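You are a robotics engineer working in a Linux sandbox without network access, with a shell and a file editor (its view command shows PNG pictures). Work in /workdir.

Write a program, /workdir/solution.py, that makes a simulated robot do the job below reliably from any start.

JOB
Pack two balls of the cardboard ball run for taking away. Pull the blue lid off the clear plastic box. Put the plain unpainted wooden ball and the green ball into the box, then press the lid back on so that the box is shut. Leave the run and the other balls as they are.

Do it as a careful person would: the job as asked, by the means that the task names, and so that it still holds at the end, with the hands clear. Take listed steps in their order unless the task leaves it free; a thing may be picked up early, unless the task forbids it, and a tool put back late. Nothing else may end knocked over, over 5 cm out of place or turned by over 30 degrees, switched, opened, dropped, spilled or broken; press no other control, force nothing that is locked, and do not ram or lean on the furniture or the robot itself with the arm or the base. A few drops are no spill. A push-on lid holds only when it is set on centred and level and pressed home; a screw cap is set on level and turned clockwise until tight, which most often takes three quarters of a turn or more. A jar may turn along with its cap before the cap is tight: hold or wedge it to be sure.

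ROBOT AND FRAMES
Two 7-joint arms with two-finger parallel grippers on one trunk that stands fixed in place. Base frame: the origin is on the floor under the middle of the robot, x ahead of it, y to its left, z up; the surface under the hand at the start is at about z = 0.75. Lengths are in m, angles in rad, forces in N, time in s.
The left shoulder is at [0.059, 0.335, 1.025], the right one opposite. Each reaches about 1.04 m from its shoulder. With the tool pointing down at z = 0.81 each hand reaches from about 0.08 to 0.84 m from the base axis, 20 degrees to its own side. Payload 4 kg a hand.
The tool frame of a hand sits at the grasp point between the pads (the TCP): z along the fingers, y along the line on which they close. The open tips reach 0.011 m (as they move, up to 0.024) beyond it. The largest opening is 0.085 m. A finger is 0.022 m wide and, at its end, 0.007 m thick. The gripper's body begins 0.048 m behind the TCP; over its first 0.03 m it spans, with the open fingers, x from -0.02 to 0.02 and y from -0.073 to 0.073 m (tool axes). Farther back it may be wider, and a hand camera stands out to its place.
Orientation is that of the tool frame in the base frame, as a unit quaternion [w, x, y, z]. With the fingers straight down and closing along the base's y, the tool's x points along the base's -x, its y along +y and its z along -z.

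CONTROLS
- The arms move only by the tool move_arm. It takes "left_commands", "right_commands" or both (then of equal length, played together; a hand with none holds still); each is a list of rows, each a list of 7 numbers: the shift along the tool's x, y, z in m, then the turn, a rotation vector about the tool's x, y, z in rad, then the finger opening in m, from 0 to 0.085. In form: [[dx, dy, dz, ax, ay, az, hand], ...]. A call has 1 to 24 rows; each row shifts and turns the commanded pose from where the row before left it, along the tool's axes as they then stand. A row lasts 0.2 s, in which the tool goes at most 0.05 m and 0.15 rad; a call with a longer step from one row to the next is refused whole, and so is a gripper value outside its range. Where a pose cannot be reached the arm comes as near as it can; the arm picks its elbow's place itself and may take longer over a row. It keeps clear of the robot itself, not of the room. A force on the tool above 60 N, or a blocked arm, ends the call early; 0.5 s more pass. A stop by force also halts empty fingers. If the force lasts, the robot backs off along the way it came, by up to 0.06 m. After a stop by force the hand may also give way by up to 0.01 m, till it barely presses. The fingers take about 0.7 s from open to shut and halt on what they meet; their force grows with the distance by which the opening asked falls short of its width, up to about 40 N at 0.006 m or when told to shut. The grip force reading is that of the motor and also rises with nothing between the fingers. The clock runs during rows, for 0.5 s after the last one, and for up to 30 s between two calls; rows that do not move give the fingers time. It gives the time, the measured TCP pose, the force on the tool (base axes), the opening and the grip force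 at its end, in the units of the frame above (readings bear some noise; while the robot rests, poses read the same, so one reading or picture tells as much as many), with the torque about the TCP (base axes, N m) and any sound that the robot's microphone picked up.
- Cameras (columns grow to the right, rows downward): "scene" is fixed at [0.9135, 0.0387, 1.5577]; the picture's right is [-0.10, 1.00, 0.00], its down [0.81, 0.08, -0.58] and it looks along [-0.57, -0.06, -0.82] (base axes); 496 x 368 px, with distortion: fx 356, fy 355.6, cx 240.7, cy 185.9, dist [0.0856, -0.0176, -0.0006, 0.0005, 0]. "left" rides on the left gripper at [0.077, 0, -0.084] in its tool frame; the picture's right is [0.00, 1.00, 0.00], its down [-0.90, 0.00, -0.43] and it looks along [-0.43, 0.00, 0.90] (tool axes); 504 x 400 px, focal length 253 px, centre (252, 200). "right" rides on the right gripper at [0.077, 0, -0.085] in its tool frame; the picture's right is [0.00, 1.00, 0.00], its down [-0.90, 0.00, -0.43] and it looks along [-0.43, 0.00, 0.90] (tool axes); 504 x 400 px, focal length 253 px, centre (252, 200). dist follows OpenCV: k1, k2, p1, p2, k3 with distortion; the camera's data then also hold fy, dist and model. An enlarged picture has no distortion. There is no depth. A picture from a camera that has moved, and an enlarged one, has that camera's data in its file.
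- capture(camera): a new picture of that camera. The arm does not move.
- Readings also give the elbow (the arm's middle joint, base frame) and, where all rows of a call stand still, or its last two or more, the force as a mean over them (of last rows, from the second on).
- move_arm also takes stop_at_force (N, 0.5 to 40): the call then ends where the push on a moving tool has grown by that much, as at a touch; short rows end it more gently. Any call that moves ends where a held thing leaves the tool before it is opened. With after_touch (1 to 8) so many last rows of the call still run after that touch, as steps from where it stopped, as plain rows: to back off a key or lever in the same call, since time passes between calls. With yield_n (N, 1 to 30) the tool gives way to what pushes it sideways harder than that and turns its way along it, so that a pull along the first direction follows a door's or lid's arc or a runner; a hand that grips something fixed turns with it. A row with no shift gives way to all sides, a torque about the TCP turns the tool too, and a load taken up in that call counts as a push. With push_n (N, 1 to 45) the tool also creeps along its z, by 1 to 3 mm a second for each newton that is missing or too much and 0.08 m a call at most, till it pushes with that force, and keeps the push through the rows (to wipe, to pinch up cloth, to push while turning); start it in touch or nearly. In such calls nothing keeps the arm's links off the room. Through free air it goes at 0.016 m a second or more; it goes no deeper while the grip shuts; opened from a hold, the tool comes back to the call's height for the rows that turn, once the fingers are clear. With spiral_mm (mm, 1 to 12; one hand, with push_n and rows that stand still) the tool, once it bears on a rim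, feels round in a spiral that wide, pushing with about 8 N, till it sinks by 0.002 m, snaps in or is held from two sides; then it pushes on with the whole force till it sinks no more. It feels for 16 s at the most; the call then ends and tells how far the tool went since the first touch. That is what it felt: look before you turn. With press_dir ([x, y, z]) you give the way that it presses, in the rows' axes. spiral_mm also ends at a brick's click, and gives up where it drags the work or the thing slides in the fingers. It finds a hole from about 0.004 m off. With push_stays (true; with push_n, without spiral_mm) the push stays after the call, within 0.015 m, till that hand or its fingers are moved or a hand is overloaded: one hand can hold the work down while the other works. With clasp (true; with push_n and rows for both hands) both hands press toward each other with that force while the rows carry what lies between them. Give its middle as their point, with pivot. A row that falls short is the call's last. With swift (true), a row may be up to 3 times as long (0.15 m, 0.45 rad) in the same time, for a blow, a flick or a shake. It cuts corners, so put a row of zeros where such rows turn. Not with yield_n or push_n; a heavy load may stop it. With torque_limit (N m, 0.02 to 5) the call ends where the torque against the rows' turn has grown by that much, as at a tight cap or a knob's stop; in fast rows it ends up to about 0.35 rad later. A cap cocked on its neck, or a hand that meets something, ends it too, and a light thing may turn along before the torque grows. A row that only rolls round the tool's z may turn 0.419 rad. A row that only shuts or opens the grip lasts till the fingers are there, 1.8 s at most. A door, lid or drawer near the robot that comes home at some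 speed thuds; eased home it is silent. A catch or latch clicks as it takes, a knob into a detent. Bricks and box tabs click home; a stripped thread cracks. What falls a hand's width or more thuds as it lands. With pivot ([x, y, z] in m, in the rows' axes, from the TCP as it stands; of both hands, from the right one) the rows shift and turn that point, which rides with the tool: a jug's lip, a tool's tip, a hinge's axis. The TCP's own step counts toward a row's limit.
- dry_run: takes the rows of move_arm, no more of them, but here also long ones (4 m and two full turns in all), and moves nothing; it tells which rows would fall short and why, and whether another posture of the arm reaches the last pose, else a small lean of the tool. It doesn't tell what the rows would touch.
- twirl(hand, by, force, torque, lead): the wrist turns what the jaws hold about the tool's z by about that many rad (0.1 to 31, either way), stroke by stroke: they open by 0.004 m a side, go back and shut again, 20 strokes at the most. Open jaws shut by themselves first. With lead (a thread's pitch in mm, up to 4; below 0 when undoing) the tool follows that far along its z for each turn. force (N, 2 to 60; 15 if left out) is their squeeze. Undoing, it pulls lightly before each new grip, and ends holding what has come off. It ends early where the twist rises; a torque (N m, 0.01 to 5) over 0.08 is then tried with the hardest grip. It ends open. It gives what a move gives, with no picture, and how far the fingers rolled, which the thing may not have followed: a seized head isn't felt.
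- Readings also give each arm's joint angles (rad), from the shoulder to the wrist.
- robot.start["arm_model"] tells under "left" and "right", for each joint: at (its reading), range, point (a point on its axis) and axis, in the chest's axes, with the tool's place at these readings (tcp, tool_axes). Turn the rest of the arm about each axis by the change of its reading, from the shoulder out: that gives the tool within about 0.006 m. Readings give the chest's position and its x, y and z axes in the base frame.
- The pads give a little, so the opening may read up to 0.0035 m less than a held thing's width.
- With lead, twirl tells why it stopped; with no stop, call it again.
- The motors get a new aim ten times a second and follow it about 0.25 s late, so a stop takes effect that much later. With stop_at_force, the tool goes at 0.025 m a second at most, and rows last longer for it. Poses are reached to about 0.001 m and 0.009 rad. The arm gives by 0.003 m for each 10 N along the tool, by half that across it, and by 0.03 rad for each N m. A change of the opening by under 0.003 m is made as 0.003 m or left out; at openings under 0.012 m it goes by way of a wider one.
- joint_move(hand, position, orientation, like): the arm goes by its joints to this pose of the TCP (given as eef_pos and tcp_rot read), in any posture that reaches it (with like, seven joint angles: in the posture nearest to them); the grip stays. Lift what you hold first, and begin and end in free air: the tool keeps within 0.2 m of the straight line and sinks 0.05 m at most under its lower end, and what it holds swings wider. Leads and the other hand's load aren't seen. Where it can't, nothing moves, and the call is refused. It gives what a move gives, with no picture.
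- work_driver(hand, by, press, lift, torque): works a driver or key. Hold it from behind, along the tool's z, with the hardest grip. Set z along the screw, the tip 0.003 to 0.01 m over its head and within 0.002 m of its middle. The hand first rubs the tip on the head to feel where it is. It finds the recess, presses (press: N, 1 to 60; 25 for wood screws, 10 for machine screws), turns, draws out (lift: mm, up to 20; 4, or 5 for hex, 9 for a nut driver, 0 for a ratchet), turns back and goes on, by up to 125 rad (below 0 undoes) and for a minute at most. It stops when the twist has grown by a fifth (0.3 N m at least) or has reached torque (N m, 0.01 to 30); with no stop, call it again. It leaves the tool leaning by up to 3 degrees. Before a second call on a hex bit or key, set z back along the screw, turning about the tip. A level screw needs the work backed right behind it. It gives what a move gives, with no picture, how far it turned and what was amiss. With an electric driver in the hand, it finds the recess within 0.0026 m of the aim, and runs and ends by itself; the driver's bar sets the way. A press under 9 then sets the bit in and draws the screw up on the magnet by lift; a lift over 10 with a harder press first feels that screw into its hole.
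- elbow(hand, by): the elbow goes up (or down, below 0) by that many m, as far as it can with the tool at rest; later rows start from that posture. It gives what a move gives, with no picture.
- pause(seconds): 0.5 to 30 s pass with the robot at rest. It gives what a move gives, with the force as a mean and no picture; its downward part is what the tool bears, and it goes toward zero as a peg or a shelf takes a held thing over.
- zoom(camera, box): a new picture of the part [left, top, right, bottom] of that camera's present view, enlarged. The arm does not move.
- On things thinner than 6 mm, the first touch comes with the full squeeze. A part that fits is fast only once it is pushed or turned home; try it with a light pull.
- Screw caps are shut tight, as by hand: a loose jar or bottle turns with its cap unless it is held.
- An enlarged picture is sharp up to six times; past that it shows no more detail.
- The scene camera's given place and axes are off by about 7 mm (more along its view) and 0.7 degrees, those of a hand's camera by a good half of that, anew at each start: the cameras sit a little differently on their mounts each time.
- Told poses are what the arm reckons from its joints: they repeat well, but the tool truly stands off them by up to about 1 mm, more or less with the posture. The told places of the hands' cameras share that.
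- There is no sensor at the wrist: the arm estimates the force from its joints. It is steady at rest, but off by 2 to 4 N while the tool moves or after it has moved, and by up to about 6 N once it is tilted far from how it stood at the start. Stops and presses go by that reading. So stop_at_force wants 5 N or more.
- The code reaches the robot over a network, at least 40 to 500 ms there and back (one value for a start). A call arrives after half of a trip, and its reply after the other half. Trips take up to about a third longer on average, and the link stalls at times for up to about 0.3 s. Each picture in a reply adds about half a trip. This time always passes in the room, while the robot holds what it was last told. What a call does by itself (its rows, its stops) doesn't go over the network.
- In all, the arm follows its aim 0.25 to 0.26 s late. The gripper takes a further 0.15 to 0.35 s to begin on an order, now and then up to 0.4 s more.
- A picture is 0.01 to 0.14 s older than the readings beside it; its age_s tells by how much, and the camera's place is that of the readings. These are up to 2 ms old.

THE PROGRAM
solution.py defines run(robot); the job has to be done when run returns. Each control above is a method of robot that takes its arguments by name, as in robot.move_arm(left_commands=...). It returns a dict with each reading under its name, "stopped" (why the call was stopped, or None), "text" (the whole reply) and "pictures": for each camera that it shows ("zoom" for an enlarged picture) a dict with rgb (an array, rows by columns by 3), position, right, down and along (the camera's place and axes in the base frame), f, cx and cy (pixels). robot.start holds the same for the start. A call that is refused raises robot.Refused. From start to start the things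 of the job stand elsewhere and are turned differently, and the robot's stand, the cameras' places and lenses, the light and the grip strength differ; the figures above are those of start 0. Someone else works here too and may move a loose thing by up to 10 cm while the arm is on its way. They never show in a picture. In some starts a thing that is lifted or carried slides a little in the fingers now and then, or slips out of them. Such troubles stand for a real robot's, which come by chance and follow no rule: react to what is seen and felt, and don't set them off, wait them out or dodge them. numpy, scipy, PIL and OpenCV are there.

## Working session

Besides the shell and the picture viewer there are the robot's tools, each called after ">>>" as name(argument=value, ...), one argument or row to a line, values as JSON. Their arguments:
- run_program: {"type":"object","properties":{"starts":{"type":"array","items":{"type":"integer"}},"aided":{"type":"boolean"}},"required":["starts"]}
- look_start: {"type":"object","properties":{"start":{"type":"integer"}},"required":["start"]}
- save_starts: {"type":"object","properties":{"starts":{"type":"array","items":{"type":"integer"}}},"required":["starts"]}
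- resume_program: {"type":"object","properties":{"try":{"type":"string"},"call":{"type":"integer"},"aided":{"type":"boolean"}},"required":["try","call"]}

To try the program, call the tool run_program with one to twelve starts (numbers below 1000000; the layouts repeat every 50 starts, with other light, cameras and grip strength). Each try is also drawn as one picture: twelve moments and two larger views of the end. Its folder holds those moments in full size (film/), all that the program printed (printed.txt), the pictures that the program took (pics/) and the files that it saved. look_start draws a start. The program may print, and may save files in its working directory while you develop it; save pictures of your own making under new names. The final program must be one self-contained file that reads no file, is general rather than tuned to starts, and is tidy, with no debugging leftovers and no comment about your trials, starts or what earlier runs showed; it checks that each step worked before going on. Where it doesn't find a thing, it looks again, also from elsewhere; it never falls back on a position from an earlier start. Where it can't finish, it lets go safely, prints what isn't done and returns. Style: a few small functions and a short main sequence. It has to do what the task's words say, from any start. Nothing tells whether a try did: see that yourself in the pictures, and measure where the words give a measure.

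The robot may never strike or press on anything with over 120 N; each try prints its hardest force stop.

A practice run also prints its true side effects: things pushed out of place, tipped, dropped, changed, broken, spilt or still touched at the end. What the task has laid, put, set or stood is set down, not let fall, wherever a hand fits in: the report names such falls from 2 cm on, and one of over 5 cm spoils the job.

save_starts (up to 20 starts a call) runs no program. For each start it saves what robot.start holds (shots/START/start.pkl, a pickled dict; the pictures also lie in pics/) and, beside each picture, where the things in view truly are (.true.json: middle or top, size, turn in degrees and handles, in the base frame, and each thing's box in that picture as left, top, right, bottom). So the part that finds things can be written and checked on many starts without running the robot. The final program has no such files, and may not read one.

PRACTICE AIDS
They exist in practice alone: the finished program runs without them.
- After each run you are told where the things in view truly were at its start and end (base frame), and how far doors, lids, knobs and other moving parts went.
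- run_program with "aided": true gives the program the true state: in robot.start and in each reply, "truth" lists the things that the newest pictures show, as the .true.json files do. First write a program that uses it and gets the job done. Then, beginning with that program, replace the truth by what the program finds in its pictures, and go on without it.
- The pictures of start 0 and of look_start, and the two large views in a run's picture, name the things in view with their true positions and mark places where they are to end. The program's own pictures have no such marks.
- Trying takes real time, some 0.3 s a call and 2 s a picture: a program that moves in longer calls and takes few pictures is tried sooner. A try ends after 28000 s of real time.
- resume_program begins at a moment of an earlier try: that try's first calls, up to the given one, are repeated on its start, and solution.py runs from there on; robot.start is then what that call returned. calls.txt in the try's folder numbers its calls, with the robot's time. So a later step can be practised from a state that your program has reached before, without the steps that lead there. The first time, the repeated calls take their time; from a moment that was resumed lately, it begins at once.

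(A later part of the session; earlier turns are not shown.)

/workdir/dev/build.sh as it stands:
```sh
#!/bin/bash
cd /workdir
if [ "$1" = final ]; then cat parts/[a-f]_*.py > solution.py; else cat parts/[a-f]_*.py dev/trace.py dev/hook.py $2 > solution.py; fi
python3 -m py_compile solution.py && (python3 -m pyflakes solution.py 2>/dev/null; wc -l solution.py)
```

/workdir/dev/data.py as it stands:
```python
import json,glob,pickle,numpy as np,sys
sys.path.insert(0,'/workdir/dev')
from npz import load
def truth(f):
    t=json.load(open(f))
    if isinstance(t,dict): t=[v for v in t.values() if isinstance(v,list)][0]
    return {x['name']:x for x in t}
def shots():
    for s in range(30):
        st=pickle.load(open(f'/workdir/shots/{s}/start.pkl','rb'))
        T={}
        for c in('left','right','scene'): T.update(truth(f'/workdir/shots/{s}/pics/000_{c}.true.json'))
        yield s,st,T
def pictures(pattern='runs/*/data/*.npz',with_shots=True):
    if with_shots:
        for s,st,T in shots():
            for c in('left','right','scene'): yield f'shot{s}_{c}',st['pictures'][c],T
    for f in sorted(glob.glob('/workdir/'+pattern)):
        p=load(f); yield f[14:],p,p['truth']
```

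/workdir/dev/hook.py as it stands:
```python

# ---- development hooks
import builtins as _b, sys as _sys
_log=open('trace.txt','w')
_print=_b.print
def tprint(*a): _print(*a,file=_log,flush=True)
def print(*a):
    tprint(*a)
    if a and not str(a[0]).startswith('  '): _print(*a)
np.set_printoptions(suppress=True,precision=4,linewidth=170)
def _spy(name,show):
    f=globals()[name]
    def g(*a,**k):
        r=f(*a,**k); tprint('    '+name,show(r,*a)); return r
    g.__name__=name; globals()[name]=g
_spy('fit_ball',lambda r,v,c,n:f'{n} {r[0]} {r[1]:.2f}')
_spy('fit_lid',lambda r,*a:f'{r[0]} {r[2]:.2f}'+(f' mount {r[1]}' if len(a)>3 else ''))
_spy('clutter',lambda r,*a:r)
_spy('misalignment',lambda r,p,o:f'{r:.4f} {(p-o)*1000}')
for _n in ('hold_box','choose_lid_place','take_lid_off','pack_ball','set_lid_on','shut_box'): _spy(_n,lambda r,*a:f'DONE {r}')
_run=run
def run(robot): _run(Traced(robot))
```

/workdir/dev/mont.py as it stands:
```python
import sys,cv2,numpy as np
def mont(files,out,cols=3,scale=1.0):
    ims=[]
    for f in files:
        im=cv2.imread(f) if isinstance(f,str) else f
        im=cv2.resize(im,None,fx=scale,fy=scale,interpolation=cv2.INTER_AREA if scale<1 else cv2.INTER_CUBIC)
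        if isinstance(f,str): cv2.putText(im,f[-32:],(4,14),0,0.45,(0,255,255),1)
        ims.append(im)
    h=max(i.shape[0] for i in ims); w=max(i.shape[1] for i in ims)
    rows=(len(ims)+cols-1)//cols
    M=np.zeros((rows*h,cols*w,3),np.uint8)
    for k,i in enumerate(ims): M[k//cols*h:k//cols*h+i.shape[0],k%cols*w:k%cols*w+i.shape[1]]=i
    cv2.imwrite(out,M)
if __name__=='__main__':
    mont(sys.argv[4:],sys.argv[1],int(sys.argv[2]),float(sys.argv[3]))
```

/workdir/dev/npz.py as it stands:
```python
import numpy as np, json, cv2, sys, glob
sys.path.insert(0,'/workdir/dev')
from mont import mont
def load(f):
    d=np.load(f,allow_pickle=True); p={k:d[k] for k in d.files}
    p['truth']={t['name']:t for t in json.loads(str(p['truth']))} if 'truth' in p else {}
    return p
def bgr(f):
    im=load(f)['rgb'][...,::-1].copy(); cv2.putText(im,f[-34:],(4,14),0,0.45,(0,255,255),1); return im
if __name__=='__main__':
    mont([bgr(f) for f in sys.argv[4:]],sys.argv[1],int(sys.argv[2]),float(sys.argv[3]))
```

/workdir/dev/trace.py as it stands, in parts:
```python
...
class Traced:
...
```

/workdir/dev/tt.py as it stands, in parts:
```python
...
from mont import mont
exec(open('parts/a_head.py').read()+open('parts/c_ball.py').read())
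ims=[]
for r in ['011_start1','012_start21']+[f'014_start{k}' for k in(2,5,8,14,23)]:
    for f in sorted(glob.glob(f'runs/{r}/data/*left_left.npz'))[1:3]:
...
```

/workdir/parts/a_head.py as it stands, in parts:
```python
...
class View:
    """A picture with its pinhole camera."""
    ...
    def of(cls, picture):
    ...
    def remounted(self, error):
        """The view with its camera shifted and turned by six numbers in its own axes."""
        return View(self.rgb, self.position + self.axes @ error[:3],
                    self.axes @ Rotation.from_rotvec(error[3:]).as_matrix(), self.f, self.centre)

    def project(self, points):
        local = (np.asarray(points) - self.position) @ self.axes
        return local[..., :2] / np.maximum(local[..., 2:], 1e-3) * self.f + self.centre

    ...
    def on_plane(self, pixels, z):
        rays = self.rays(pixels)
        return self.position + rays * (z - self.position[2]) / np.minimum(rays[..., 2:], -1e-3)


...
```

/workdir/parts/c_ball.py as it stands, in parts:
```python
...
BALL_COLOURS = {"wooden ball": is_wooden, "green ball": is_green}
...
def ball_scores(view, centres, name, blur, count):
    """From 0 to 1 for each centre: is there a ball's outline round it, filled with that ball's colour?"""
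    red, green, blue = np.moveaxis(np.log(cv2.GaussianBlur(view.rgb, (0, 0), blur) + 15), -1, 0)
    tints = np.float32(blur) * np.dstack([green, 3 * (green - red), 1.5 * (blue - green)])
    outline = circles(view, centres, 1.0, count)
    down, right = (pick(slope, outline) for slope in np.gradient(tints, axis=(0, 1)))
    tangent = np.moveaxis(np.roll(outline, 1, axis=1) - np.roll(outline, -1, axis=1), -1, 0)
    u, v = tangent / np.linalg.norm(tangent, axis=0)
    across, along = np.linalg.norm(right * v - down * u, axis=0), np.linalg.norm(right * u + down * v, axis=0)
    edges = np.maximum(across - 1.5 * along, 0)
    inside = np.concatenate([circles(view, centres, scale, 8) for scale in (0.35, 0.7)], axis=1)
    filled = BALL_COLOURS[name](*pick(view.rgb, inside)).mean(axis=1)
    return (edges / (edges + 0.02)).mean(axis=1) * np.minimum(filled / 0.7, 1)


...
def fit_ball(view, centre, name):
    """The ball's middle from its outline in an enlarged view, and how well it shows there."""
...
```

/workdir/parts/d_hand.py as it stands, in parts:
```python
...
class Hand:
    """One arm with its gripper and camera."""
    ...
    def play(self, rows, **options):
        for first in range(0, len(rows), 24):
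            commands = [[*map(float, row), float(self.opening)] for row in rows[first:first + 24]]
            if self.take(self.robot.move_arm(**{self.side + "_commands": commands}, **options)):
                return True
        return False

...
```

```bash
cd /workdir; ls runs/017_start13; head -24 runs/017_start13/trace.txt | cut -c1-260; echo; sed -n '/choose_lid_place DONE/,/take_lid_off DONE/p' runs/017_start2/trace.txt | cut -c1-150; grep fit_ball runs/017_start{2,8}/trace.txt | cut -c1-150 | head -40
```

```text
calls.txt
data
film
film.png
pics
printed.txt
solution.py
trace.txt
      TRUE stock box [0.45, -0.15, 0.78] -90.0 0
      TRUE wooden ball [0.724, -0.043, 0.778] -90.0 61
      TRUE green ball [0.601, -0.159, 0.759] -118.0 0
      TRUE lid [0.45, -0.15, 0.809] -90.0 0
  #1 t=1.5 l [0.4457, 0.2106, 1.0611] F=[0, 0, 1] w=0.0851   
  #3 PIC right right
    fit_lid [ 0.4493 -0.1467  0.8171  0.0028  0.0007  1.5666] 0.74
    fit_lid [ 0.4493 -0.1467  0.817   0.0026  0.0004  1.5667] 0.74
  #4 t=6.4 r [0.4742, -0.127, 0.9475] F=[1, 3, -1] w=0.0851   
  #6 PIC right right
  #7 t=12.1 r [0.4507, -0.2582, 0.9081] F=[0, 2, 1] w=0.0851   
  #8 t=13.3 r [0.4484, -0.2621, 0.9063] F=[1, 2, 1] w=0.0851   
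  #9 t=14.4 r [0.4472, -0.2649, 0.9051] F=[0, 3, 1] w=0.0851   
  #10 t=15.5 r [0.4464, -0.2663, 0.904] F=[2, 3, 1] w=0.0851   
hold_box: the right hand did not get to [ 0.449 -0.289  0.9  ]
  #12 PIC right right
    fit_lid [ 0.4519 -0.1469  0.8189  0.0038  0.0037  1.5687] 0.82
    fit_lid [ 0.4519 -0.1469  0.8189  0.0038  0.0037  1.5687] 0.82
  #13 t=21.6 r [0.4768, -0.1266, 0.9478] F=[0, 2, 0] w=0.0851   
  #15 PIC right right
  #16 t=27.2 r [0.4554, -0.2539, 0.9101] F=[-2, 2, 0] w=0.0851   
  #17 t=28.3 r [0.4531, -0.2585, 0.907] F=[0, 2, 0] w=0.0851   
  #18 t=29.5 r [0.4504, -0.2624, 0.9054] F=[-2, 3, 0] w=0.0851   
  #19 t=30.6 r [0.4499, -0.2646, 0.9046] F=[-2, 3, 2] w=0.0851   

    choose_lid_place DONE [ 0.3239 -0.0576  0.7765  0.      0.      1.5566]
  #27 t=40.6 l [0.4741, -0.0793, 0.9469] F=[0, 0, 1] w=0.0853   
  #29 PIC left left
    fit_lid [ 0.4488 -0.0996  0.8175  0.0038  0.0219  1.5548] 0.81
    fit_lid [ 0.4488 -0.0996  0.8175  0.0038  0.0218  1.5548] 0.81
    misalignment 0.0018 [ 0.4809 -0.2221  0.1175  6.2474 21.0428 -1.7682]
  #30 t=45.5 l [0.4061, -0.096, 0.9007] F=[0, -1, 0] w=0.0281   
  #31 t=48.4 l [0.4053, -0.0942, 0.8496] F=[1, -1, 1] w=0.0281 {'stop_at_force': 10}  
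  #32 t=49.2 l [0.4065, -0.0953, 0.8497] F=[1, 0, 1] w=0.0281   
  #33 t=50.0 l [0.4065, -0.0953, 0.8498] F=[1, 0, 1] w=0.0281   
  #34 t=51.8 l [0.4057, -0.0952, 0.8365] F=[-1, 0, 6] w=0.0281 {'stop_at_force': 6}  
  #35 t=53.3 l [0.4056, -0.0958, 0.8374] F=[-1, 1, 8] w=0.0120   
  #36 t=55.5 l [0.4054, -0.0952, 0.8625] F=[2, 0, -1] w=0.0120   ['heard: pop']
  #37 t=56.3 l [0.4057, -0.0953, 0.8658] F=[1, -1, -1] w=0.0120   
      TRUE lid [0.449, -0.099, 0.837] -91.0 0
  #39 PIC right right
    fit_lid [ 0.4481 -0.0992  0.8454 -0.001  -0.0053  1.5549] 0.28
take_lid_off: the lid did not come up with the hand
  #40 t=60.5 l [0.4059, -0.0956, 0.8387] F=[1, 0, 2] w=0.0120 {'stop_at_force': 6} row 11 (left hand): the force on the tool changed by as much as was
  #41 t=61.8 l [0.4059, -0.0956, 0.8387] F=[1, 0, 1] w=0.0281   ['heard: snap']
  #42 t=63.4 l [0.4055, -0.0951, 0.909] F=[1, 1, 1] w=0.0281   
  #43 t=66.8 l [0.4739, -0.0792, 0.9476] F=[0, -2, 1] w=0.0281   
      TRUE lid [0.449, -0.099, 0.811] -90.0 0
  #45 PIC left left
    fit_lid [ 0.4488 -0.0991  0.8185 -0.0092  0.0333  1.5509] 0.79
    fit_lid [ 0.4488 -0.0991  0.8185 -0.0094  0.0333  1.5509] 0.79
    misalignment 0.0028 [ 0.5382  0.2484  1.0893 -6.8064 32.4887 -5.6601]
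  #46 t=71.6 l [0.4053, -0.0947, 0.8998] F=[2, -1, 3] w=0.0281   
  #47 t=74.2 l [0.4064, -0.0935, 0.8497] F=[-1, -1, 1] w=0.0281 {'stop_at_force': 10}  
  #48 t=75.1 l [0.4056, -0.0947, 0.8498] F=[0, -1, 2] w=0.0281   
  #49 t=76.8 l [0.4062, -0.0951, 0.8377] F=[0, -1, 4] w=0.0281 {'stop_at_force': 6}  
  #50 t=78.2 l [0.4062, -0.0957, 0.8387] F=[0, 0, 8] w=0.0120   
  #51 t=80.2 l [0.4068, -0.0951, 0.8631] F=[0, -1, 1] w=0.0120   ['heard: pop']
      TRUE lid [0.45, -0.099, 0.834] -91.0 0
  #53 PIC right right
    fit_lid [ 0.4493 -0.0992  0.8423 -0.0013 -0.0015  1.5534] 0.41
  #54 t=83.6 l [0.4057, -0.0646, 0.8734] F=[2, 0, 0] w=0.0120 {'stop_at_force': 10}  
  #55 t=85.6 l [0.2814, -0.0536, 0.8727] F=[1, 0, 1] w=0.0120   
  #56 t=88.8 l [0.2805, -0.0541, 0.8087] F=[1, -1, 0] w=0.0120 {'stop_at_force': 10}  
  #57 t=90.8 l [0.2816, -0.0538, 0.7967] F=[0, 0, 2] w=0.0120 {'stop_at_force': 6} row 6 (left hand): the force on the tool changed by as much as was 
  #58 t=92.2 l [0.2817, -0.0536, 0.7966] F=[1, 0, 1] w=0.0281   
  #59 t=93.8 l [0.2807, -0.0506, 0.8671] F=[1, 0, 0] w=0.0281   
  #60 t=94.8 l [0.2802, -0.0506, 0.8993] F=[0, -1, 2] w=0.0281   
  #61 t=98.3 l [0.3503, -0.0383, 0.9068] F=[0, -3, 1] w=0.0281   
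      TRUE lid [0.326, -0.058, 0.768] -91.0 0
  #63 PIC left left
    fit_lid [ 0.3257 -0.0593  0.777   0.0124  0.0074  1.5533] 1.00
    fit_lid [ 0.3257 -0.0593  0.777   0.0107  0.0075  1.5533] 1.00
    take_lid_off DONE [ 0.3257 -0.0593  0.777   0.0124  0.0074  1.5533]
runs/017_start2/trace.txt:    fit_ball wooden ball [0.7233 0.0059 0.7785] 0.83
runs/017_start2/trace.txt:    fit_ball wooden ball [0.7235 0.0069 0.7787] 0.87
runs/017_start2/trace.txt:    fit_ball wooden ball [ 0.4492 -0.0715  0.761 ] 0.91
runs/017_start2/trace.txt:    fit_ball green ball [0.4873 0.2779 0.7178] 0.75
runs/017_start2/trace.txt:    fit_ball green ball [0.4826 0.2429 0.749 ] 0.97
runs/017_start2/trace.txt:    fit_ball green ball [0.4861 0.2501 0.7464] 0.98
runs/017_start2/trace.txt:    fit_ball green ball [1.0772 0.3013 0.7106] 0.62
runs/017_start2/trace.txt:    fit_ball green ball [0.8356 0.2745 0.7504] 0.16
runs/017_start2/trace.txt:    fit_ball green ball [0.487  0.2433 0.7478] 0.98
runs/017_start2/trace.txt:    fit_ball green ball [0.4871 0.2433 0.7478] 0.98
runs/017_start2/trace.txt:    fit_ball green ball [0.4859 0.2708 0.726 ] 0.77
runs/017_start2/trace.txt:    fit_ball green ball [0.4826 0.2428 0.7484] 0.97
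runs/017_start2/trace.txt:    fit_ball green ball [0.4857 0.2501 0.747 ] 0.98
runs/017_start2/trace.txt:    fit_ball green ball [1.0792 0.3004 0.7094] 0.61
runs/017_start2/trace.txt:    fit_ball green ball [1.0636 0.3206 0.7099] 0.59
runs/017_start2/trace.txt:    fit_ball green ball [0.4876 0.2434 0.7471] 0.98
runs/017_start2/trace.txt:    fit_ball green ball [0.4871 0.2433 0.7479] 0.98
runs/017_start2/trace.txt:    fit_ball green ball [0.4853 0.2691 0.7275] 0.77
runs/017_start2/trace.txt:    fit_ball green ball [0.4827 0.2429 0.7483] 0.97
runs/017_start2/trace.txt:    fit_ball green ball [0.4858 0.25   0.7466] 0.98
runs/017_start2/trace.txt:    fit_ball green ball [1.0772 0.3003 0.7096] 0.61
runs/017_start2/trace.txt:    fit_ball green ball [1.0358 0.3122 0.7315] 0.47
runs/017_start2/trace.txt:    fit_ball green ball [0.4875 0.2432 0.7473] 0.98
runs/017_start2/trace.txt:    fit_ball green ball [0.4864 0.2431 0.749 ] 0.98
runs/017_start2/trace.txt:    fit_ball green ball [0.4876 0.2797 0.716 ] 0.74
runs/017_start2/trace.txt:    fit_ball green ball [0.4825 0.2429 0.7485] 0.97
runs/017_start2/trace.txt:    fit_ball green ball [0.4857 0.2496 0.7473] 0.98
runs/017_start2/trace.txt:    fit_ball green ball [1.0779 0.3    0.7103] 0.61
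runs/017_start2/trace.txt:    fit_ball green ball [1.0641 0.3195 0.71  ] 0.58
runs/017_start2/trace.txt:    fit_ball green ball [0.4867 0.2432 0.7483] 0.98
runs/017_start2/trace.txt:    fit_ball green ball [0.4867 0.2431 0.7483] 0.98
runs/017_start2/trace.txt:    fit_ball green ball [0.4856 0.2702 0.7259] 0.73
runs/017_start2/trace.txt:    fit_ball green ball [0.4823 0.243  0.749 ] 0.97
runs/017_start2/trace.txt:    fit_ball green ball [0.4861 0.2505 0.746 ] 0.98
runs/017_start2/trace.txt:    fit_ball green ball [1.0774 0.3005 0.7099] 0.61
runs/017_start2/trace.txt:    fit_ball green ball [1.0649 0.3211 0.7087] 0.51
runs/017_start2/trace.txt:    fit_ball green ball [0.4868 0.2429 0.7482] 0.98
runs/017_start2/trace.txt:    fit_ball green ball [0.4873 0.2429 0.7473] 0.98
runs/017_start2/trace.txt:    fit_ball green ball [0.4844 0.2656 0.7315] 0.77
runs/017_start2/trace.txt:    fit_ball green ball [0.4827 0.243  0.7484] 0.97
```

```bash
cd /workdir; python3 - <<'E'
import sys; sys.path.insert(0,'dev')
from data import *
np.set_printoptions(suppress=True,precision=2,linewidth=200)
for s,st,T in shots():
    print(s,np.array(st['left_eef_pos']),np.array(st['left_joint angles']),'|',np.array(st['right_eef_pos']),np.array(st['right_joint angles']),np.array(st['right_tcp_rot']))
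E
python3 dev/npz.py view/a.png 3 0.9 runs/017_start2/data/039* runs/017_start2/data/053* $(ls runs/017_start8/data/*right* | sed -n 6p)
```

```text
0 [0.43 0.16 1.1 ] [-0.27  0.39 -1.06  1.41  0.34  1.54  2.38] | [ 0.42 -0.18  1.1 ] [-0.24  0.28 -0.85  1.44  0.21  1.51  2.54] [ 0. -0.  1.  0.]
1 [0.43 0.17 1.09] [-0.01  0.25 -0.55  1.48  0.13  1.45  2.6 ] | [ 0.44 -0.14  1.06] [ 0.    0.35 -0.66  1.47  0.22  1.39  2.47] [ 0. -0.  1. -0.]
2 [0.42 0.19 1.07] [-0.45  0.37 -1.16  1.55  0.34  1.44  2.42] | [ 0.47 -0.27  1.08] [-0.61  0.53 -1.28  1.41  0.51  1.56  2.5 ] [0. 0. 1. 0.]
3 [0.45 0.1  1.05] [ 0.18  0.39 -0.53  1.4   0.19  1.41  2.44] | [ 0.49 -0.24  1.02] [-0.45  0.52 -1.05  1.51  0.46  1.38  2.51] [0. 0. 1. 0.]
4 [0.45 0.11 1.1 ] [ 0.15  0.36 -0.54  1.3   0.18  1.53  2.47] | [ 0.38 -0.26  1.12] [ 2.11 -0.46  1.33  1.62  0.45  1.63  2.36] [0. 0. 1. 0.]
5 [0.44 0.13 1.12] [ 0.14  0.33 -0.52  1.25  0.16  1.6   2.51] | [ 0.46 -0.29  1.06] [-0.76  0.56 -1.4   1.55  0.55  1.5   2.49] [0. 0. 1. 0.]
6 [0.43 0.16 1.07] [-0.02  0.29 -0.61  1.49  0.17  1.41  2.55] | [ 0.49 -0.24  1.07] [-0.46  0.53 -1.15  1.38  0.48  1.53  2.49] [0. 0. 1. 0.]
7 [0.44 0.14 1.11] [ 0.09  0.32 -0.55  1.32  0.16  1.55  2.52] | [ 0.48 -0.25  1.05] [-0.51  0.48 -1.07  1.47  0.42  1.44  2.56] [0. 0. 1. 0.]
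8 [0.38 0.03 1.05] [ 0.44  0.33 -0.44  1.46  0.14  1.38  2.25] | [ 0.42 -0.34  1.07] [ 2.05 -0.67  1.35  1.66  0.65  1.63  2.43] [0. 0. 1. 0.]
9 [0.45 0.1  1.09] [ 0.26  0.36 -0.41  1.31  0.14  1.49  2.48] | [ 0.47 -0.27  1.08] [-0.66  0.61 -1.42  1.44  0.59  1.59  2.42] [0. 0. 1. 0.]
10 [0.44 0.13 1.06] [ 0.16  0.33 -0.45  1.44  0.14  1.41  2.52] | [ 0.46 -0.29  1.1 ] [-0.75  0.57 -1.47  1.42  0.56  1.64  2.48] [0. 0. 1. 0.]
11 [0.45 0.11 1.04] [ 0.11  0.4  -0.6   1.46  0.23  1.35  2.42] | [ 0.49 -0.37  1.09] [ 0.65  0.45  1.2   1.4  -0.42  1.56 -2.63] [0. 0. 1. 0.]
12 [0.52 0.14 1.03] [ 0.01  0.55 -0.65  1.28  0.33  1.41  2.51] | [ 0.49 -0.23  1.06] [-0.43  0.54 -1.12  1.38  0.48  1.51  2.48] [0. 0. 1. 0.]
13 [0.45 0.11 1.06] [ 0.14  0.38 -0.56  1.4   0.2   1.42  2.44] | [ 0.47 -0.36  1.04] [ 0.77  0.46  1.26  1.6  -0.44  1.41 -2.6 ] [0. 0. 1. 0.]
14 [0.44 0.13 1.13] [ 0.12  0.31 -0.52  1.27  0.15  1.59  2.53] | [ 0.51 -0.19  1.04] [-0.19  0.51 -0.8   1.36  0.36  1.42  2.54] [0. 0. 1. 0.]
15 [0.45 0.1  1.09] [ 0.29  0.37 -0.38  1.31  0.13  1.49  2.49] | [ 0.45 -0.3   1.04] [-0.78  0.52 -1.33  1.61  0.51  1.42  2.54] [0. 0. 1. 0.]
16 [0.44 0.14 1.05] [ 0.15  0.32 -0.44  1.48  0.14  1.37  2.54] | [ 0.47 -0.26  1.08] [-0.63  0.6  -1.4   1.42  0.59  1.6   2.42] [0. 0. 1. 0.]
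17 [0.45 0.09 1.1 ] [ 0.29  0.39 -0.41  1.23  0.15  1.56  2.46] | [ 0.37 -0.27  1.13] [ 2.04 -0.47  1.26  1.61  0.45  1.67  2.38] [0. 0. 1. 0.]
18 [0.44 0.13 1.12] [ 0.08  0.33 -0.58  1.28  0.18  1.58  2.51] | [ 0.42 -0.19  1.12] [-0.31  0.25 -0.88  1.42  0.19  1.56  2.58] [0. 0. 1. 0.]
19 [0.44 0.14 1.11] [ 0.03  0.31 -0.62  1.35  0.18  1.53  2.51] | [ 0.47 -0.27  1.04] [-0.66  0.57 -1.31  1.55  0.56  1.45  2.46] [0. 0. 1. 0.]
20 [0.42 0.19 1.1 ] [-0.04  0.2  -0.5   1.49  0.09  1.48  2.68] | [ 0.48 -0.25  1.05] [-0.5   0.49 -1.08  1.46  0.43  1.45  2.56] [0. 0. 1. 0.]
21 [0.43 0.15 1.09] [ 0.05  0.28 -0.52  1.42  0.14  1.47  2.57] | [ 0.42 -0.2   1.09] [-0.51  0.38 -1.25  1.5   0.36  1.51  2.4 ] [0. 0. 1. 0.]
22 [0.42 0.2  1.09] [-0.04  0.19 -0.49  1.54  0.09  1.43  2.69] | [ 0.41 -0.2   1.08] [-0.52  0.39 -1.24  1.55  0.37  1.47  2.4 ] [0. 0. 1. 0.]
23 [0.41 0.21 1.12] [-0.06  0.16 -0.47  1.47  0.07  1.52  2.73] | [ 0.42 -0.18  1.08] [-0.21  0.28 -0.8   1.5   0.2   1.45  2.55] [0. 0. 1. 0.]
24 [0.52 0.16 1.04] [-0.04  0.54 -0.69  1.29  0.34  1.43  2.52] | [ 0.49 -0.23  1.04] [-0.45  0.57 -1.15  1.45  0.52  1.45  2.44] [0. 0. 1. 0.]
25 [0.44 0.14 1.08] [-0.13  0.38 -0.86  1.42  0.28  1.47  2.41] | [ 0.49 -0.23  1.06] [-0.42  0.53 -1.08  1.41  0.46  1.48  2.5 ] [0. 0. 1. 0.]
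26 [0.37 0.04 1.03] [ 0.41  0.34 -0.47  1.53  0.15  1.31  2.25] | [ 0.39 -0.25  1.12] [-0.87  0.39 -1.58  1.55  0.39  1.59  2.44] [0. 0. 1. 0.]
27 [0.54 0.07 1.1 ] [ 0.37  0.61 -0.31  0.85  0.18  1.7   2.54] | [ 0.39 -0.24  1.13] [-0.82  0.32 -1.46  1.5   0.32  1.6   2.52] [ 0. -0.  1.  0.]
28 [0.43 0.15 1.1 ] [ 0.1   0.27 -0.47  1.39  0.12  1.51  2.59] | [ 0.4  -0.22  1.13] [-0.66  0.39 -1.42  1.45  0.38  1.63  2.41] [0. 0. 1. 0.]
29 [0.44 0.13 1.04] [ 0.13  0.34 -0.49  1.49  0.17  1.35  2.5 ] | [ 0.42 -0.2   1.12] [-0.31  0.25 -0.89  1.41  0.2   1.57  2.58] [ 0.  0.  1. -0.]
```

View /workdir/view/a.png

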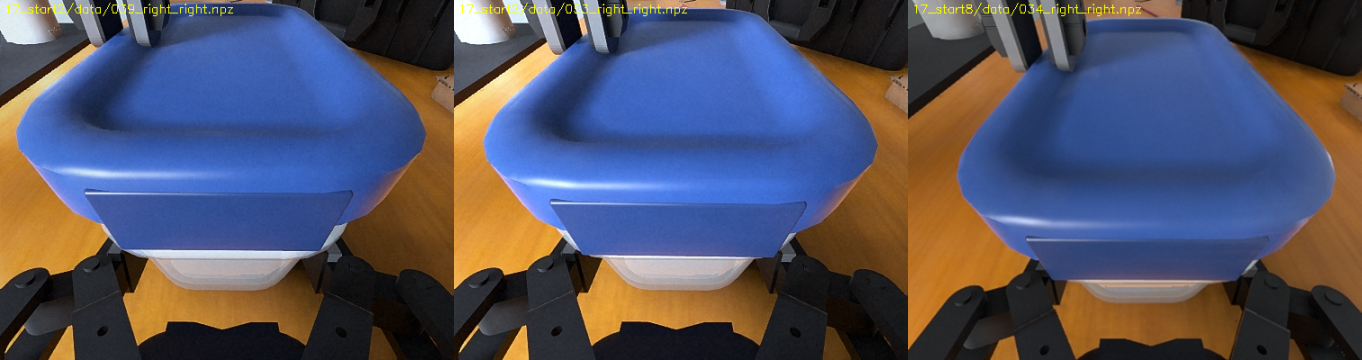

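```bash
cd /workdir; cat > dev/tv.py <<'E'
import sys,time,re; sys.path.insert(0,'dev')
from data import *
src=open('parts/a_head.py').read()+open('parts/c_ball.py').read()
old="np.log(cv2.GaussianBlur(view.rgb, (0, 0), blur) + 15)"
M={'012_start21':[-1.8,-3.6,0.2],'014_start14':[-3.4,-3.9,3.6],'014_start2':[-.8,.4,15.9],'014_start23':[1.9,-1.1,-1.6],'014_start5':[-1.4,1.7,-4.4],'014_start8':[-1.3,-.3,-4.5],'017_start2':[-.8,.4,15.9],'017_start8':[-1.3,-.3,-4.5]}
D=[]
for n,p,T in pictures(with_shots=False,pattern='runs/01[247]*/data/*zoom.npz'):
    r=n.split('/')[0]
    if r=='017_start2' and int(n.split('/')[-1][:3])>115: continue
    D.append((n,p,T,r))
for new in (old,"cv2.GaussianBlur(np.log(view.rgb + 15), (0, 0), blur)","cv2.GaussianBlur(np.log(view.rgb + 50), (0, 0), blur)*1.35"):
    exec(src.replace(old,new)); out={'w':[],'g':[]}
    for n,p,T,r in D:
        v=View.of(p).remounted(np.r_[np.array(M[r])/1000,0,0,0])
        ks=[k for k in BALL_COLOURS if k in T]
        if not ks: continue
        k=min(ks,key=lambda k:np.linalg.norm(v.project(np.array(T[k]['centre']))-[252,200])); t=np.array(T[k]['centre'])
        if np.linalg.norm(v.project(t)-[252,200])>60: continue
        c,s=fit_ball(v,v.on_plane(v.project(t),0.769),k)
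        out[k[0]].append(f'{np.linalg.norm(t-v.position):.2f}:{(c-t)[2]*1000:.1f}/{s:.2f}')
    print(new); print(' W',*out['w']); print(' G',*out['g'])
E
python3 dev/tv.py; grep -v '^  #' runs/017_start8/trace.txt | sed -n '/pack_ball DONE/,$p' | cut -c1-140 | tail -62
```

```text
np.log(cv2.GaussianBlur(view.rgb, (0, 0), blur) + 15)
 W 0.19:-0.4/0.90 0.18:0.9/0.88 0.17:1.1/0.89 0.19:-0.0/0.88 0.19:0.7/0.92 0.19:0.8/0.89 0.35:1.3/0.83 0.18:0.8/0.87 0.22:-1.6/0.91 0.36:0.8/0.88 0.20:0.1/0.87 0.24:-1.9/0.84
 G 0.19:-2.0/0.97 0.18:-1.7/0.97 0.17:-2.2/0.97 0.19:-2.5/0.97 0.19:-2.3/0.97 0.19:-2.7/0.97 0.33:-10.0/0.97 0.45:-12.6/0.98 0.38:-11.2/0.98 0.28:-13.7/0.94 0.34:-4.7/0.97 0.19:-2.3/0.97 0.24:-7.3/0.97
cv2.GaussianBlur(np.log(view.rgb + 15), (0, 0), blur)
 W 0.19:-0.8/0.90 0.18:0.5/0.88 0.17:0.0/0.89 0.19:-0.9/0.88 0.19:-0.4/0.92 0.19:-0.5/0.89 0.35:-1.9/0.84 0.18:-0.3/0.87 0.22:-0.5/0.91 0.36:-2.4/0.88 0.20:-0.7/0.87 0.24:-1.3/0.84
 G 0.19:-1.6/0.97 0.18:-1.7/0.97 0.17:-1.3/0.97 0.19:-2.0/0.97 0.19:-1.9/0.97 0.19:-2.2/0.97 0.33:-8.0/0.97 0.45:-10.8/0.98 0.38:-9.1/0.98 0.28:-13.1/0.94 0.34:-3.8/0.97 0.19:-2.3/0.97 0.24:-4.1/0.96
cv2.GaussianBlur(np.log(view.rgb + 50), (0, 0), blur)*1.35
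 W 0.19:-0.8/0.90 0.18:0.5/0.88 0.17:0.0/0.89 0.19:-0.9/0.87 0.19:0.0/0.91 0.19:-0.5/0.87 0.35:-1.1/0.83 0.18:-0.3/0.87 0.22:-0.5/0.91 0.36:-3.3/0.87 0.20:-0.7/0.87 0.24:-1.3/0.84
 G 0.19:-1.6/0.97 0.18:-1.7/0.97 0.17:-1.3/0.97 0.19:-1.6/0.97 0.19:-1.9/0.97 0.19:-2.2/0.97 0.33:-7.1/0.97 0.45:-10.8/0.98 0.38:-7.3/0.98 0.28:-11.8/0.94 0.34:-3.8/0.97 0.19:-1.9/0.97 0.24:-4.1/0.96
    pack_ball DONE [ 0.4531 -0.122   0.761 ]
    fit_ball green ball [ 0.5519 -0.1319  0.7449] 0.94
    fit_ball green ball [ 0.542  -0.134   0.7539] 0.97
    fit_ball green ball [ 0.5415 -0.1322  0.7565] 0.97
      TRUE green ball [0.451, -0.163, 0.763] -147.0 1
    fit_ball green ball [ 0.4538 -0.1624  0.7559] 0.97
    pack_ball DONE [ 0.4538 -0.1624  0.7559]
    fit_lid [ 0.4512 -0.1493  0.8163  0.0048 -0.0051  1.5776] 0.00
    fit_lid [ 0.3266 -0.109   0.7767  0.0097  0.0027  1.5808] 1.00
    fit_lid [ 0.3266 -0.109   0.7767  0.0097  0.0026  1.5808] 1.00
shut_box: the left hand lost what it held
    fit_lid [ 0.4512 -0.1493  0.8163  0.0048 -0.0051  1.5776] 0.00
    fit_lid [ 0.3267 -0.1106  0.7766  0.0084  0.0048  1.5857] 1.00
    fit_lid [ 0.3267 -0.1106  0.7766  0.0084  0.0047  1.5857] 1.00
shut_box: the left hand lost what it held
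      TRUE lid [0.325, -0.115, 0.768] -90.0 0
    fit_lid [ 0.4512 -0.1493  0.8163  0.0048 -0.0051  1.5776] 0.00
    fit_lid [ 0.326  -0.1142  0.7765  0.0112  0.0035  1.5841] 1.00
    fit_lid [ 0.326  -0.1142  0.7765  0.0112  0.0035  1.5841] 1.00
      TRUE lid [0.45, -0.14, 0.835] -90.0 1
    fit_lid [ 0.4504 -0.1404  0.8417 -0.0075 -0.0197  1.5759] 0.58
    misalignment 0.0089 [ -0.7806   8.9163  25.4182 -12.3159 -14.5669  -1.618 ]
      TRUE lid [0.451, -0.149, 0.836] -90.0 1
    fit_lid [ 0.4512 -0.1498  0.8423  0.0113 -0.0011  1.5769] 0.60
    misalignment 0.0006 [-0.0043 -0.4711 25.9515  6.5121  3.9982 -0.6958]
      TRUE lid [0.452, -0.149, 0.824] -90.0 0
    fit_lid [ 0.4519 -0.149   0.8309  0.0003 -0.0028  1.5765] 0.70
    misalignment 0.0007 [ 0.7415  0.284  14.6258 -4.4945  2.2904 -1.0089]
      TRUE lid [0.451, -0.149, 0.813] -89.0 0
    fit_lid [ 0.4513 -0.1493  0.8197  0.0052 -0.0067  1.5827] 0.66
    misalignment 0.0004 [ 0.077   0.0254  3.3424  0.385  -1.5938  5.1705]
    set_lid_on DONE None
      TRUE lid [0.451, -0.149, 0.811] -89.0 0
    fit_lid [ 0.4513 -0.1492  0.8174  0.0056 -0.0055  1.5824] 0.69
    misalignment 0.0004 [ 0.0854  0.1018  1.1072  0.7626 -0.3744  4.8708]
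      TRUE lid [0.451, -0.149, 0.809] -89.0 0
    fit_lid [ 0.4513 -0.1491  0.8163  0.005  -0.0054  1.5816] 0.69
    misalignment 0.0003 [ 0.1375  0.2004 -0.0679  0.1491 -0.2752  4.007 ]
    shut_box DONE None
Both balls are in the box and it is shut.
```

```bash
cd /workdir; sed -n '/pack_ball DONE.*-0.16/,/TRUE lid .0.45, -0.14,/p' runs/017_start8/trace.txt | grep -v fit_lid | cut -c1-170
```

```text
    pack_ball DONE [ 0.4538 -0.1624  0.7559]
  #95 PIC right right
  #96 t=149.4 l [0.3521, -0.0876, 0.9073] F=[1, 0, 0] w=0.0281   
  #98 PIC left left
  #99 t=152.3 l [0.3257, -0.0298, 0.9009] F=[2, -2, 0] w=0.0281   
  #100 t=156.8 l [0.3265, -0.0305, 0.8065] F=[1, -1, 0] w=0.0281 {'stop_at_force': 10}  
  #101 t=157.7 l [0.3266, -0.0306, 0.8092] F=[2, 0, -1] w=0.0281   
  #102 t=159.8 l [0.3259, -0.0296, 0.7963] F=[1, 1, 2] w=0.0281 {'stop_at_force': 6} row 6 (left hand): the force on the tool changed by as much as was asked; the c 
  #103 t=161.2 l [0.3261, -0.03, 0.797] F=[2, 0, 0] w=0.0120   
  #104 t=163.1 l [0.3256, -0.0295, 0.8266] F=[1, -1, 0] w=0.0000 {'stop_at_force': 10} row 7 (left hand): the held thing left the tool; the commanded pose is now the  
shut_box: the left hand lost what it held
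  #105 t=164.7 l [0.3265, -0.029, 0.8973] F=[1, -2, -1] w=0.0000   
  #107 PIC right right
  #108 t=167.5 l [0.3516, -0.0887, 0.9055] F=[-1, -1, 0] w=0.0000   
  #110 PIC left left
  #111 t=170.4 l [0.3252, -0.0317, 0.9004] F=[1, -1, 1] w=0.0281   
  #112 t=174.9 l [0.3266, -0.0323, 0.807] F=[3, -2, 1] w=0.0281 {'stop_at_force': 10}  
  #113 t=175.7 l [0.3258, -0.0316, 0.8083] F=[1, -3, -1] w=0.0281   
  #114 t=177.9 l [0.3265, -0.0317, 0.7962] F=[1, 0, 0] w=0.0281 {'stop_at_force': 6} row 6 (left hand): the force on the tool changed by as much as was asked; the c 
  #115 t=179.3 l [0.326, -0.0316, 0.7969] F=[2, -1, 2] w=0.0120   
  #116 t=181.7 l [0.3261, -0.0318, 0.8397] F=[1, 0, -2] w=0.0000 {'stop_at_force': 10} row 10 (left hand): the held thing left the tool; the commanded pose is now the 
shut_box: the left hand lost what it held
  #117 t=183.4 l [0.3266, -0.0306, 0.9094] F=[1, -2, -2] w=0.0000   
      TRUE lid [0.325, -0.115, 0.768] -90.0 0
  #119 PIC right right
  #120 t=186.2 l [0.3508, -0.089, 0.9065] F=[2, 0, 2] w=0.0000   
  #122 PIC left left
  #123 t=188.8 l [0.3251, -0.0353, 0.9005] F=[1, -3, 0] w=0.0281   
  #124 t=193.3 l [0.325, -0.0357, 0.807] F=[3, -2, 0] w=0.0281 {'stop_at_force': 10}  
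  #125 t=194.2 l [0.3248, -0.0358, 0.8081] F=[3, 0, 0] w=0.0281   
  #126 t=196.2 l [0.3253, -0.0352, 0.7962] F=[0, -2, 0] w=0.0281 {'stop_at_force': 6} row 5 (left hand): the force on the tool changed by as much as was asked; the c 
  #127 t=197.7 l [0.3254, -0.0353, 0.7971] F=[0, 0, 2] w=0.0120   
  #128 t=201.8 l [0.3261, -0.0353, 0.8775] F=[1, -1, -3] w=0.0120 {'stop_at_force': 10}  
  #129 t=203.9 l [0.4509, -0.0507, 0.8769] F=[2, 0, 1] w=0.0120   
  #130 t=205.4 l [0.4508, -0.0605, 0.8639] F=[3, -2, 0] w=0.0120 {'stop_at_force': 10}  
      TRUE lid [0.45, -0.14, 0.835] -90.0 1
```

```bash
cd /workdir; cat > dev/e12.py <<'E'

def run(robot):
    robot=Traced(robot)
    left=Hand(robot,'left'); left.opening=0
    left.play([np.array([0,0,-0.004,0,0,0])]*3)
    for k in range(4):
        left.play([np.array([0,0.02,0,0,0,0])]*2+[np.array([0,-0.02,0,0,0,0])]*2)
        r=robot.pause(seconds=5); _print(r['left_grip_width'],r['left_grip_force'])
        t=[t for t in robot.capture(camera='left')['truth'] if t['name']=='lid']; _print([(q['centre'],q['tilt']) for q in t])
    for k in range(8):
        left.play([np.array([0,0,-0.005,0,0,0])]); 
        t=[t for t in robot.capture(camera='left')['truth'] if t['name']=='lid']; _print(left.position[2],left.width,[(q['centre'],q['tilt']) for q in t])
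        if left.width<0.005: break
E
dev/build.sh dev dev/e12.py
```

```text
774 solution.py
```

>>> resume_program(
  try="017_start8",
  call=103,
  aided=true,
)

```text
start 8: the program ran to its end; ended at 194 s after 15 calls; force stops 0; side effects: stock box is still touched; picture: runs/018_start8/film.png
truly, at the start (base frame, m): stock box middle [0.45, -0.15, 0.78], turned -90.0 degrees; wooden ball middle [0.724, -0.043, 0.778], turned -90.0 degrees; green ball middle [0.54, -0.133, 0.759], turned 178.0 degrees; lid middle [0.45, -0.15, 0.809], turned -90.0 degrees; left arrow key middle [0.661, 0.203, 0.854], slid to -0.0 (shut 0.0, open 0.002); space key middle [0.625, 0.254, 0.854], slid to -0.0 (shut 0.0, open 0.002); up arrow key middle [0.673, 0.186, 0.854], slid to -0.0 (shut 0.0, open 0.002); craft stick middle [0.495, -0.55, 0.751], turned -78.0 degrees; down arrow key middle [0.684, 0.169, 0.854], slid to -0.0 (shut 0.0, open 0.002); carrying handle middle [0.627, 0.192, 0.793], turned to 0.0 degrees (shut 0.0, open 90.0); right arrow key middle [0.696, 0.152, 0.854], slid to -0.0 (shut 0.0, open 0.002); alt key middle [0.589, 0.306, 0.854], slid to -0.0 (shut 0.0, open 0.002); fn key middle [0.577, 0.323, 0.854], slid to -0.0 (shut 0.0, open 0.002); M key middle [0.661, 0.242, 0.854], slid to -0.0 (shut 0.0, open 0.002); comma key middle [0.671, 0.228, 0.854], slid to -0.0 (shut 0.0, open 0.002); N key middle [0.652, 0.256, 0.854], slid to -0.0 (shut 0.0, open 0.002)
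truly, at the end (base frame, m): stock box middle [0.451, -0.149, 0.78], turned -90.0 degrees; wooden ball middle [0.452, -0.123, 0.763], turned -85.0 degrees; green ball middle [0.45, -0.164, 0.763], turned -147.0 degrees; lid middle [0.323, -0.076, 0.768], turned -90.0 degrees; carrying handle middle [0.627, 0.192, 0.793], turned to 0.0 degrees (shut 0.0, open 90.0); cardboard ball run middle [0.808, -0.271, 0.855], turned -90.0 degrees; left arrow key middle [0.661, 0.203, 0.854], slid to -0.0 (shut 0.0, open 0.002); up arrow key middle [0.673, 0.186, 0.854], slid to -0.0 (shut 0.0, open 0.002); down arrow key middle [0.684, 0.169, 0.854], slid to -0.0 (shut 0.0, open 0.002); space key middle [0.625, 0.254, 0.854], slid to -0.0 (shut 0.0, open 0.002); right arrow key middle [0.696, 0.152, 0.854], slid to -0.0 (shut 0.0, open 0.002); alt key middle [0.589, 0.306, 0.854], slid to -0.0 (shut 0.0, open 0.002); full stop key middle [0.68, 0.215, 0.854], slid to -0.0 (shut 0.0, open 0.002); comma key middle [0.671, 0.228, 0.854], slid to -0.0 (shut 0.0, open 0.002); slash key middle [0.69, 0.201, 0.854], slid to -0.0 (shut 0.0, open 0.002); M key middle [0.661, 0.242, 0.854], slid to -0.0 (shut 0.0, open 0.002)
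truly, parts that move: left arrow key slides from 0 (shut) to 2 (open) mm: -0 at the start, -0 to -0 on the way, -0 at the end; space key slides from 0 (shut) to 2 (open) mm: -0 at the start, -0 to -0 on the way, -0 at the end; up arrow key slides from 0 (shut) to 2 (open) mm: -0 at the start, -0 to -0 on the way, -0 at the end; down arrow key slides from 0 (shut) to 2 (open) mm: -0 at the start, -0 to -0 on the way, -0 at the end; carrying handle turns from 0 (shut) to 90 (open) degrees: 0 at the start, 0 to 0 on the way, 0 at the end; right arrow key slides from 0 (shut) to 2 (open) mm: -0 at the start, -0 to -0 on the way, -0 at the end; alt key slides from 0 (shut) to 2 (open) mm: -0 at the start, -0 to -0 on the way, -0 at the end; fn key slides from 0 (shut) to 2 (open) mm: -0 at the start, -0 to -0 on the way, -0 at the end
0.0 33.7
[([0.323, -0.076, 0.768], 0)]
0.0 33.9
[([0.323, -0.076, 0.768], 0)]
0.0 33.7
[([0.323, -0.076, 0.768], 0)]
0.0 34.0
[([0.323, -0.076, 0.768], 0)]
0.8131 0.0 [([0.323, -0.076, 0.768], 0)]
```

```bash
cd /workdir; cut -c1-170 runs/018_start8/trace.txt | head -8; cat > dev/e12.py <<'E'

def run(robot):
    robot=Traced(robot)
    left=Hand(robot,'left'); left.opening=0
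    def show():
        r=robot.capture(camera='left'); t=[t for t in r['truth'] if t['name']=='lid']
        _print(r['time_s'],np.round(r['left_eef_pos'],4),r['left_grip_width'],r['left_grip_force'],[(q['centre'],q['tilt']) for q in t])
    robot.pause(seconds=5); show()
    left.play([np.array([0,0,-0.004,0,0,0])]*2)
    for k in range(3):
        show(); robot.pause(seconds=4)
    for k in range(8):
        left.play([np.array([0,0.004,0,0,0,0])]); show()
        if left.width<0.005: break
E
dev/build.sh dev dev/e12.py
```

```text
      TRUE stock box [0.451, -0.149, 0.78] -90.0 0
      TRUE wooden ball [0.452, -0.123, 0.763] -85.0 59
      TRUE green ball [0.451, -0.163, 0.763] -147.0 1
      TRUE lid [0.326, -0.11, 0.768] -90.0 0
  #1 t=162.5 l [0.3262, -0.0295, 0.808] F=[2, -1, 0] w=0.0120   
  #2 t=163.9 l [0.3262, -0.0281, 0.8081] F=[1, -1, -1] w=0.0000  row 4 (left hand): the held thing left the tool; the commanded pose is now the  
      TRUE lid [0.323, -0.076, 0.768] -90.0 0
  #4 PIC left left
775 solution.py
```

>>> resume_program(
  try="017_start8",
  call=103,
  aided=true,
)

```text
start 8: the program crashed; ended at 167 s after 2 calls; force stops 0; side effects: stock box is still touched; stock box/cap is still touched; picture: runs/019_start8/film.png
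truly, at the start (base frame, m): stock box middle [0.45, -0.15, 0.78], turned -90.0 degrees; wooden ball middle [0.724, -0.043, 0.778], turned -90.0 degrees; green ball middle [0.54, -0.133, 0.759], turned 178.0 degrees; lid middle [0.45, -0.15, 0.809], turned -90.0 degrees; left arrow key middle [0.661, 0.203, 0.854], slid to -0.0 (shut 0.0, open 0.002); space key middle [0.625, 0.254, 0.854], slid to -0.0 (shut 0.0, open 0.002); up arrow key middle [0.673, 0.186, 0.854], slid to -0.0 (shut 0.0, open 0.002); craft stick middle [0.495, -0.55, 0.751], turned -78.0 degrees; down arrow key middle [0.684, 0.169, 0.854], slid to -0.0 (shut 0.0, open 0.002); carrying handle middle [0.627, 0.192, 0.793], turned to 0.0 degrees (shut 0.0, open 90.0); right arrow key middle [0.696, 0.152, 0.854], slid to -0.0 (shut 0.0, open 0.002); alt key middle [0.589, 0.306, 0.854], slid to -0.0 (shut 0.0, open 0.002); fn key middle [0.577, 0.323, 0.854], slid to -0.0 (shut 0.0, open 0.002); M key middle [0.661, 0.242, 0.854], slid to -0.0 (shut 0.0, open 0.002); comma key middle [0.671, 0.228, 0.854], slid to -0.0 (shut 0.0, open 0.002); N key middle [0.652, 0.256, 0.854], slid to -0.0 (shut 0.0, open 0.002)
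truly, at the end (base frame, m): stock box middle [0.451, -0.149, 0.78], turned -90.0 degrees; wooden ball middle [0.452, -0.123, 0.763], turned -85.0 degrees; green ball middle [0.451, -0.163, 0.763], turned -147.0 degrees; lid middle [0.326, -0.109, 0.768], turned -90.0 degrees; carrying handle middle [0.627, 0.192, 0.793], turned to 0.0 degrees (shut 0.0, open 90.0); cardboard ball run middle [0.808, -0.271, 0.855], turned -90.0 degrees; left arrow key middle [0.661, 0.203, 0.854], slid to -0.0 (shut 0.0, open 0.002); up arrow key middle [0.673, 0.186, 0.854], slid to -0.0 (shut 0.0, open 0.002); down arrow key middle [0.684, 0.169, 0.854], slid to -0.0 (shut 0.0, open 0.002); space key middle [0.625, 0.254, 0.854], slid to -0.0 (shut 0.0, open 0.002); right arrow key middle [0.696, 0.152, 0.854], slid to -0.0 (shut 0.0, open 0.002); alt key middle [0.589, 0.306, 0.854], slid to -0.0 (shut 0.0, open 0.002); full stop key middle [0.68, 0.215, 0.854], slid to -0.0 (shut 0.0, open 0.002); comma key middle [0.671, 0.228, 0.854], slid to -0.0 (shut 0.0, open 0.002); slash key middle [0.69, 0.201, 0.854], slid to -0.0 (shut 0.0, open 0.002); M key middle [0.661, 0.242, 0.854], slid to -0.0 (shut 0.0, open 0.002)
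truly, parts that move: left arrow key slides from 0 (shut) to 2 (open) mm: -0 at the start, -0 to -0 on the way, -0 at the end; space key slides from 0 (shut) to 2 (open) mm: -0 at the start, -0 to -0 on the way, -0 at the end; up arrow key slides from 0 (shut) to 2 (open) mm: -0 at the start, -0 to -0 on the way, -0 at the end; down arrow key slides from 0 (shut) to 2 (open) mm: -0 at the start, -0 to -0 on the way, -0 at the end; carrying handle turns from 0 (shut) to 90 (open) degrees: 0 at the start, 0 to 0 on the way, 0 at the end; right arrow key slides from 0 (shut) to 2 (open) mm: -0 at the start, -0 to -0 on the way, -0 at the end; alt key slides from 0 (shut) to 2 (open) mm: -0 at the start, -0 to -0 on the way, -0 at the end; fn key slides from 0 (shut) to 2 (open) mm: -0 at the start, -0 to -0 on the way, -0 at the end
Traceback (most recent call last):
  File "solution.py", line 769, in run
    robot.pause(seconds=5); show()
                            ~~~~^^
  File "solution.py", line 768, in show
    _print(r['time_s'],np.round(r['left_eef_pos'],4),r['left_grip_width'],r['left_grip_force'],[(q['centre'],q['tilt']) for q in t])
           ~^^^^^^^^^^
KeyError: 'time_s'
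```

```bash
cd /workdir; cat > dev/e12.py <<'E'

def run(robot):
    robot=Traced(robot)
    left=Hand(robot,'left'); left.opening=0
    def show(s=0.5):
        r=robot.pause(seconds=s); t=[t for t in robot.capture(camera='left')['truth'] if t['name']=='lid']
        _print(r['time_s'],np.round(r['left_eef_pos'],4),r['left_grip_width'],r['left_grip_force'],[(q['centre'],q['tilt']) for q in t])
    show(5)
    left.play([np.array([0,0,-0.004,0,0,0])]*2)
    for k in range(3): show(4)
    for k in range(8):
        left.play([np.array([0,0.006,0,0,0,0])]); show()
        if left.width<0.005: break
E
dev/build.sh dev dev/e12.py
```

```text
774 solution.py
```

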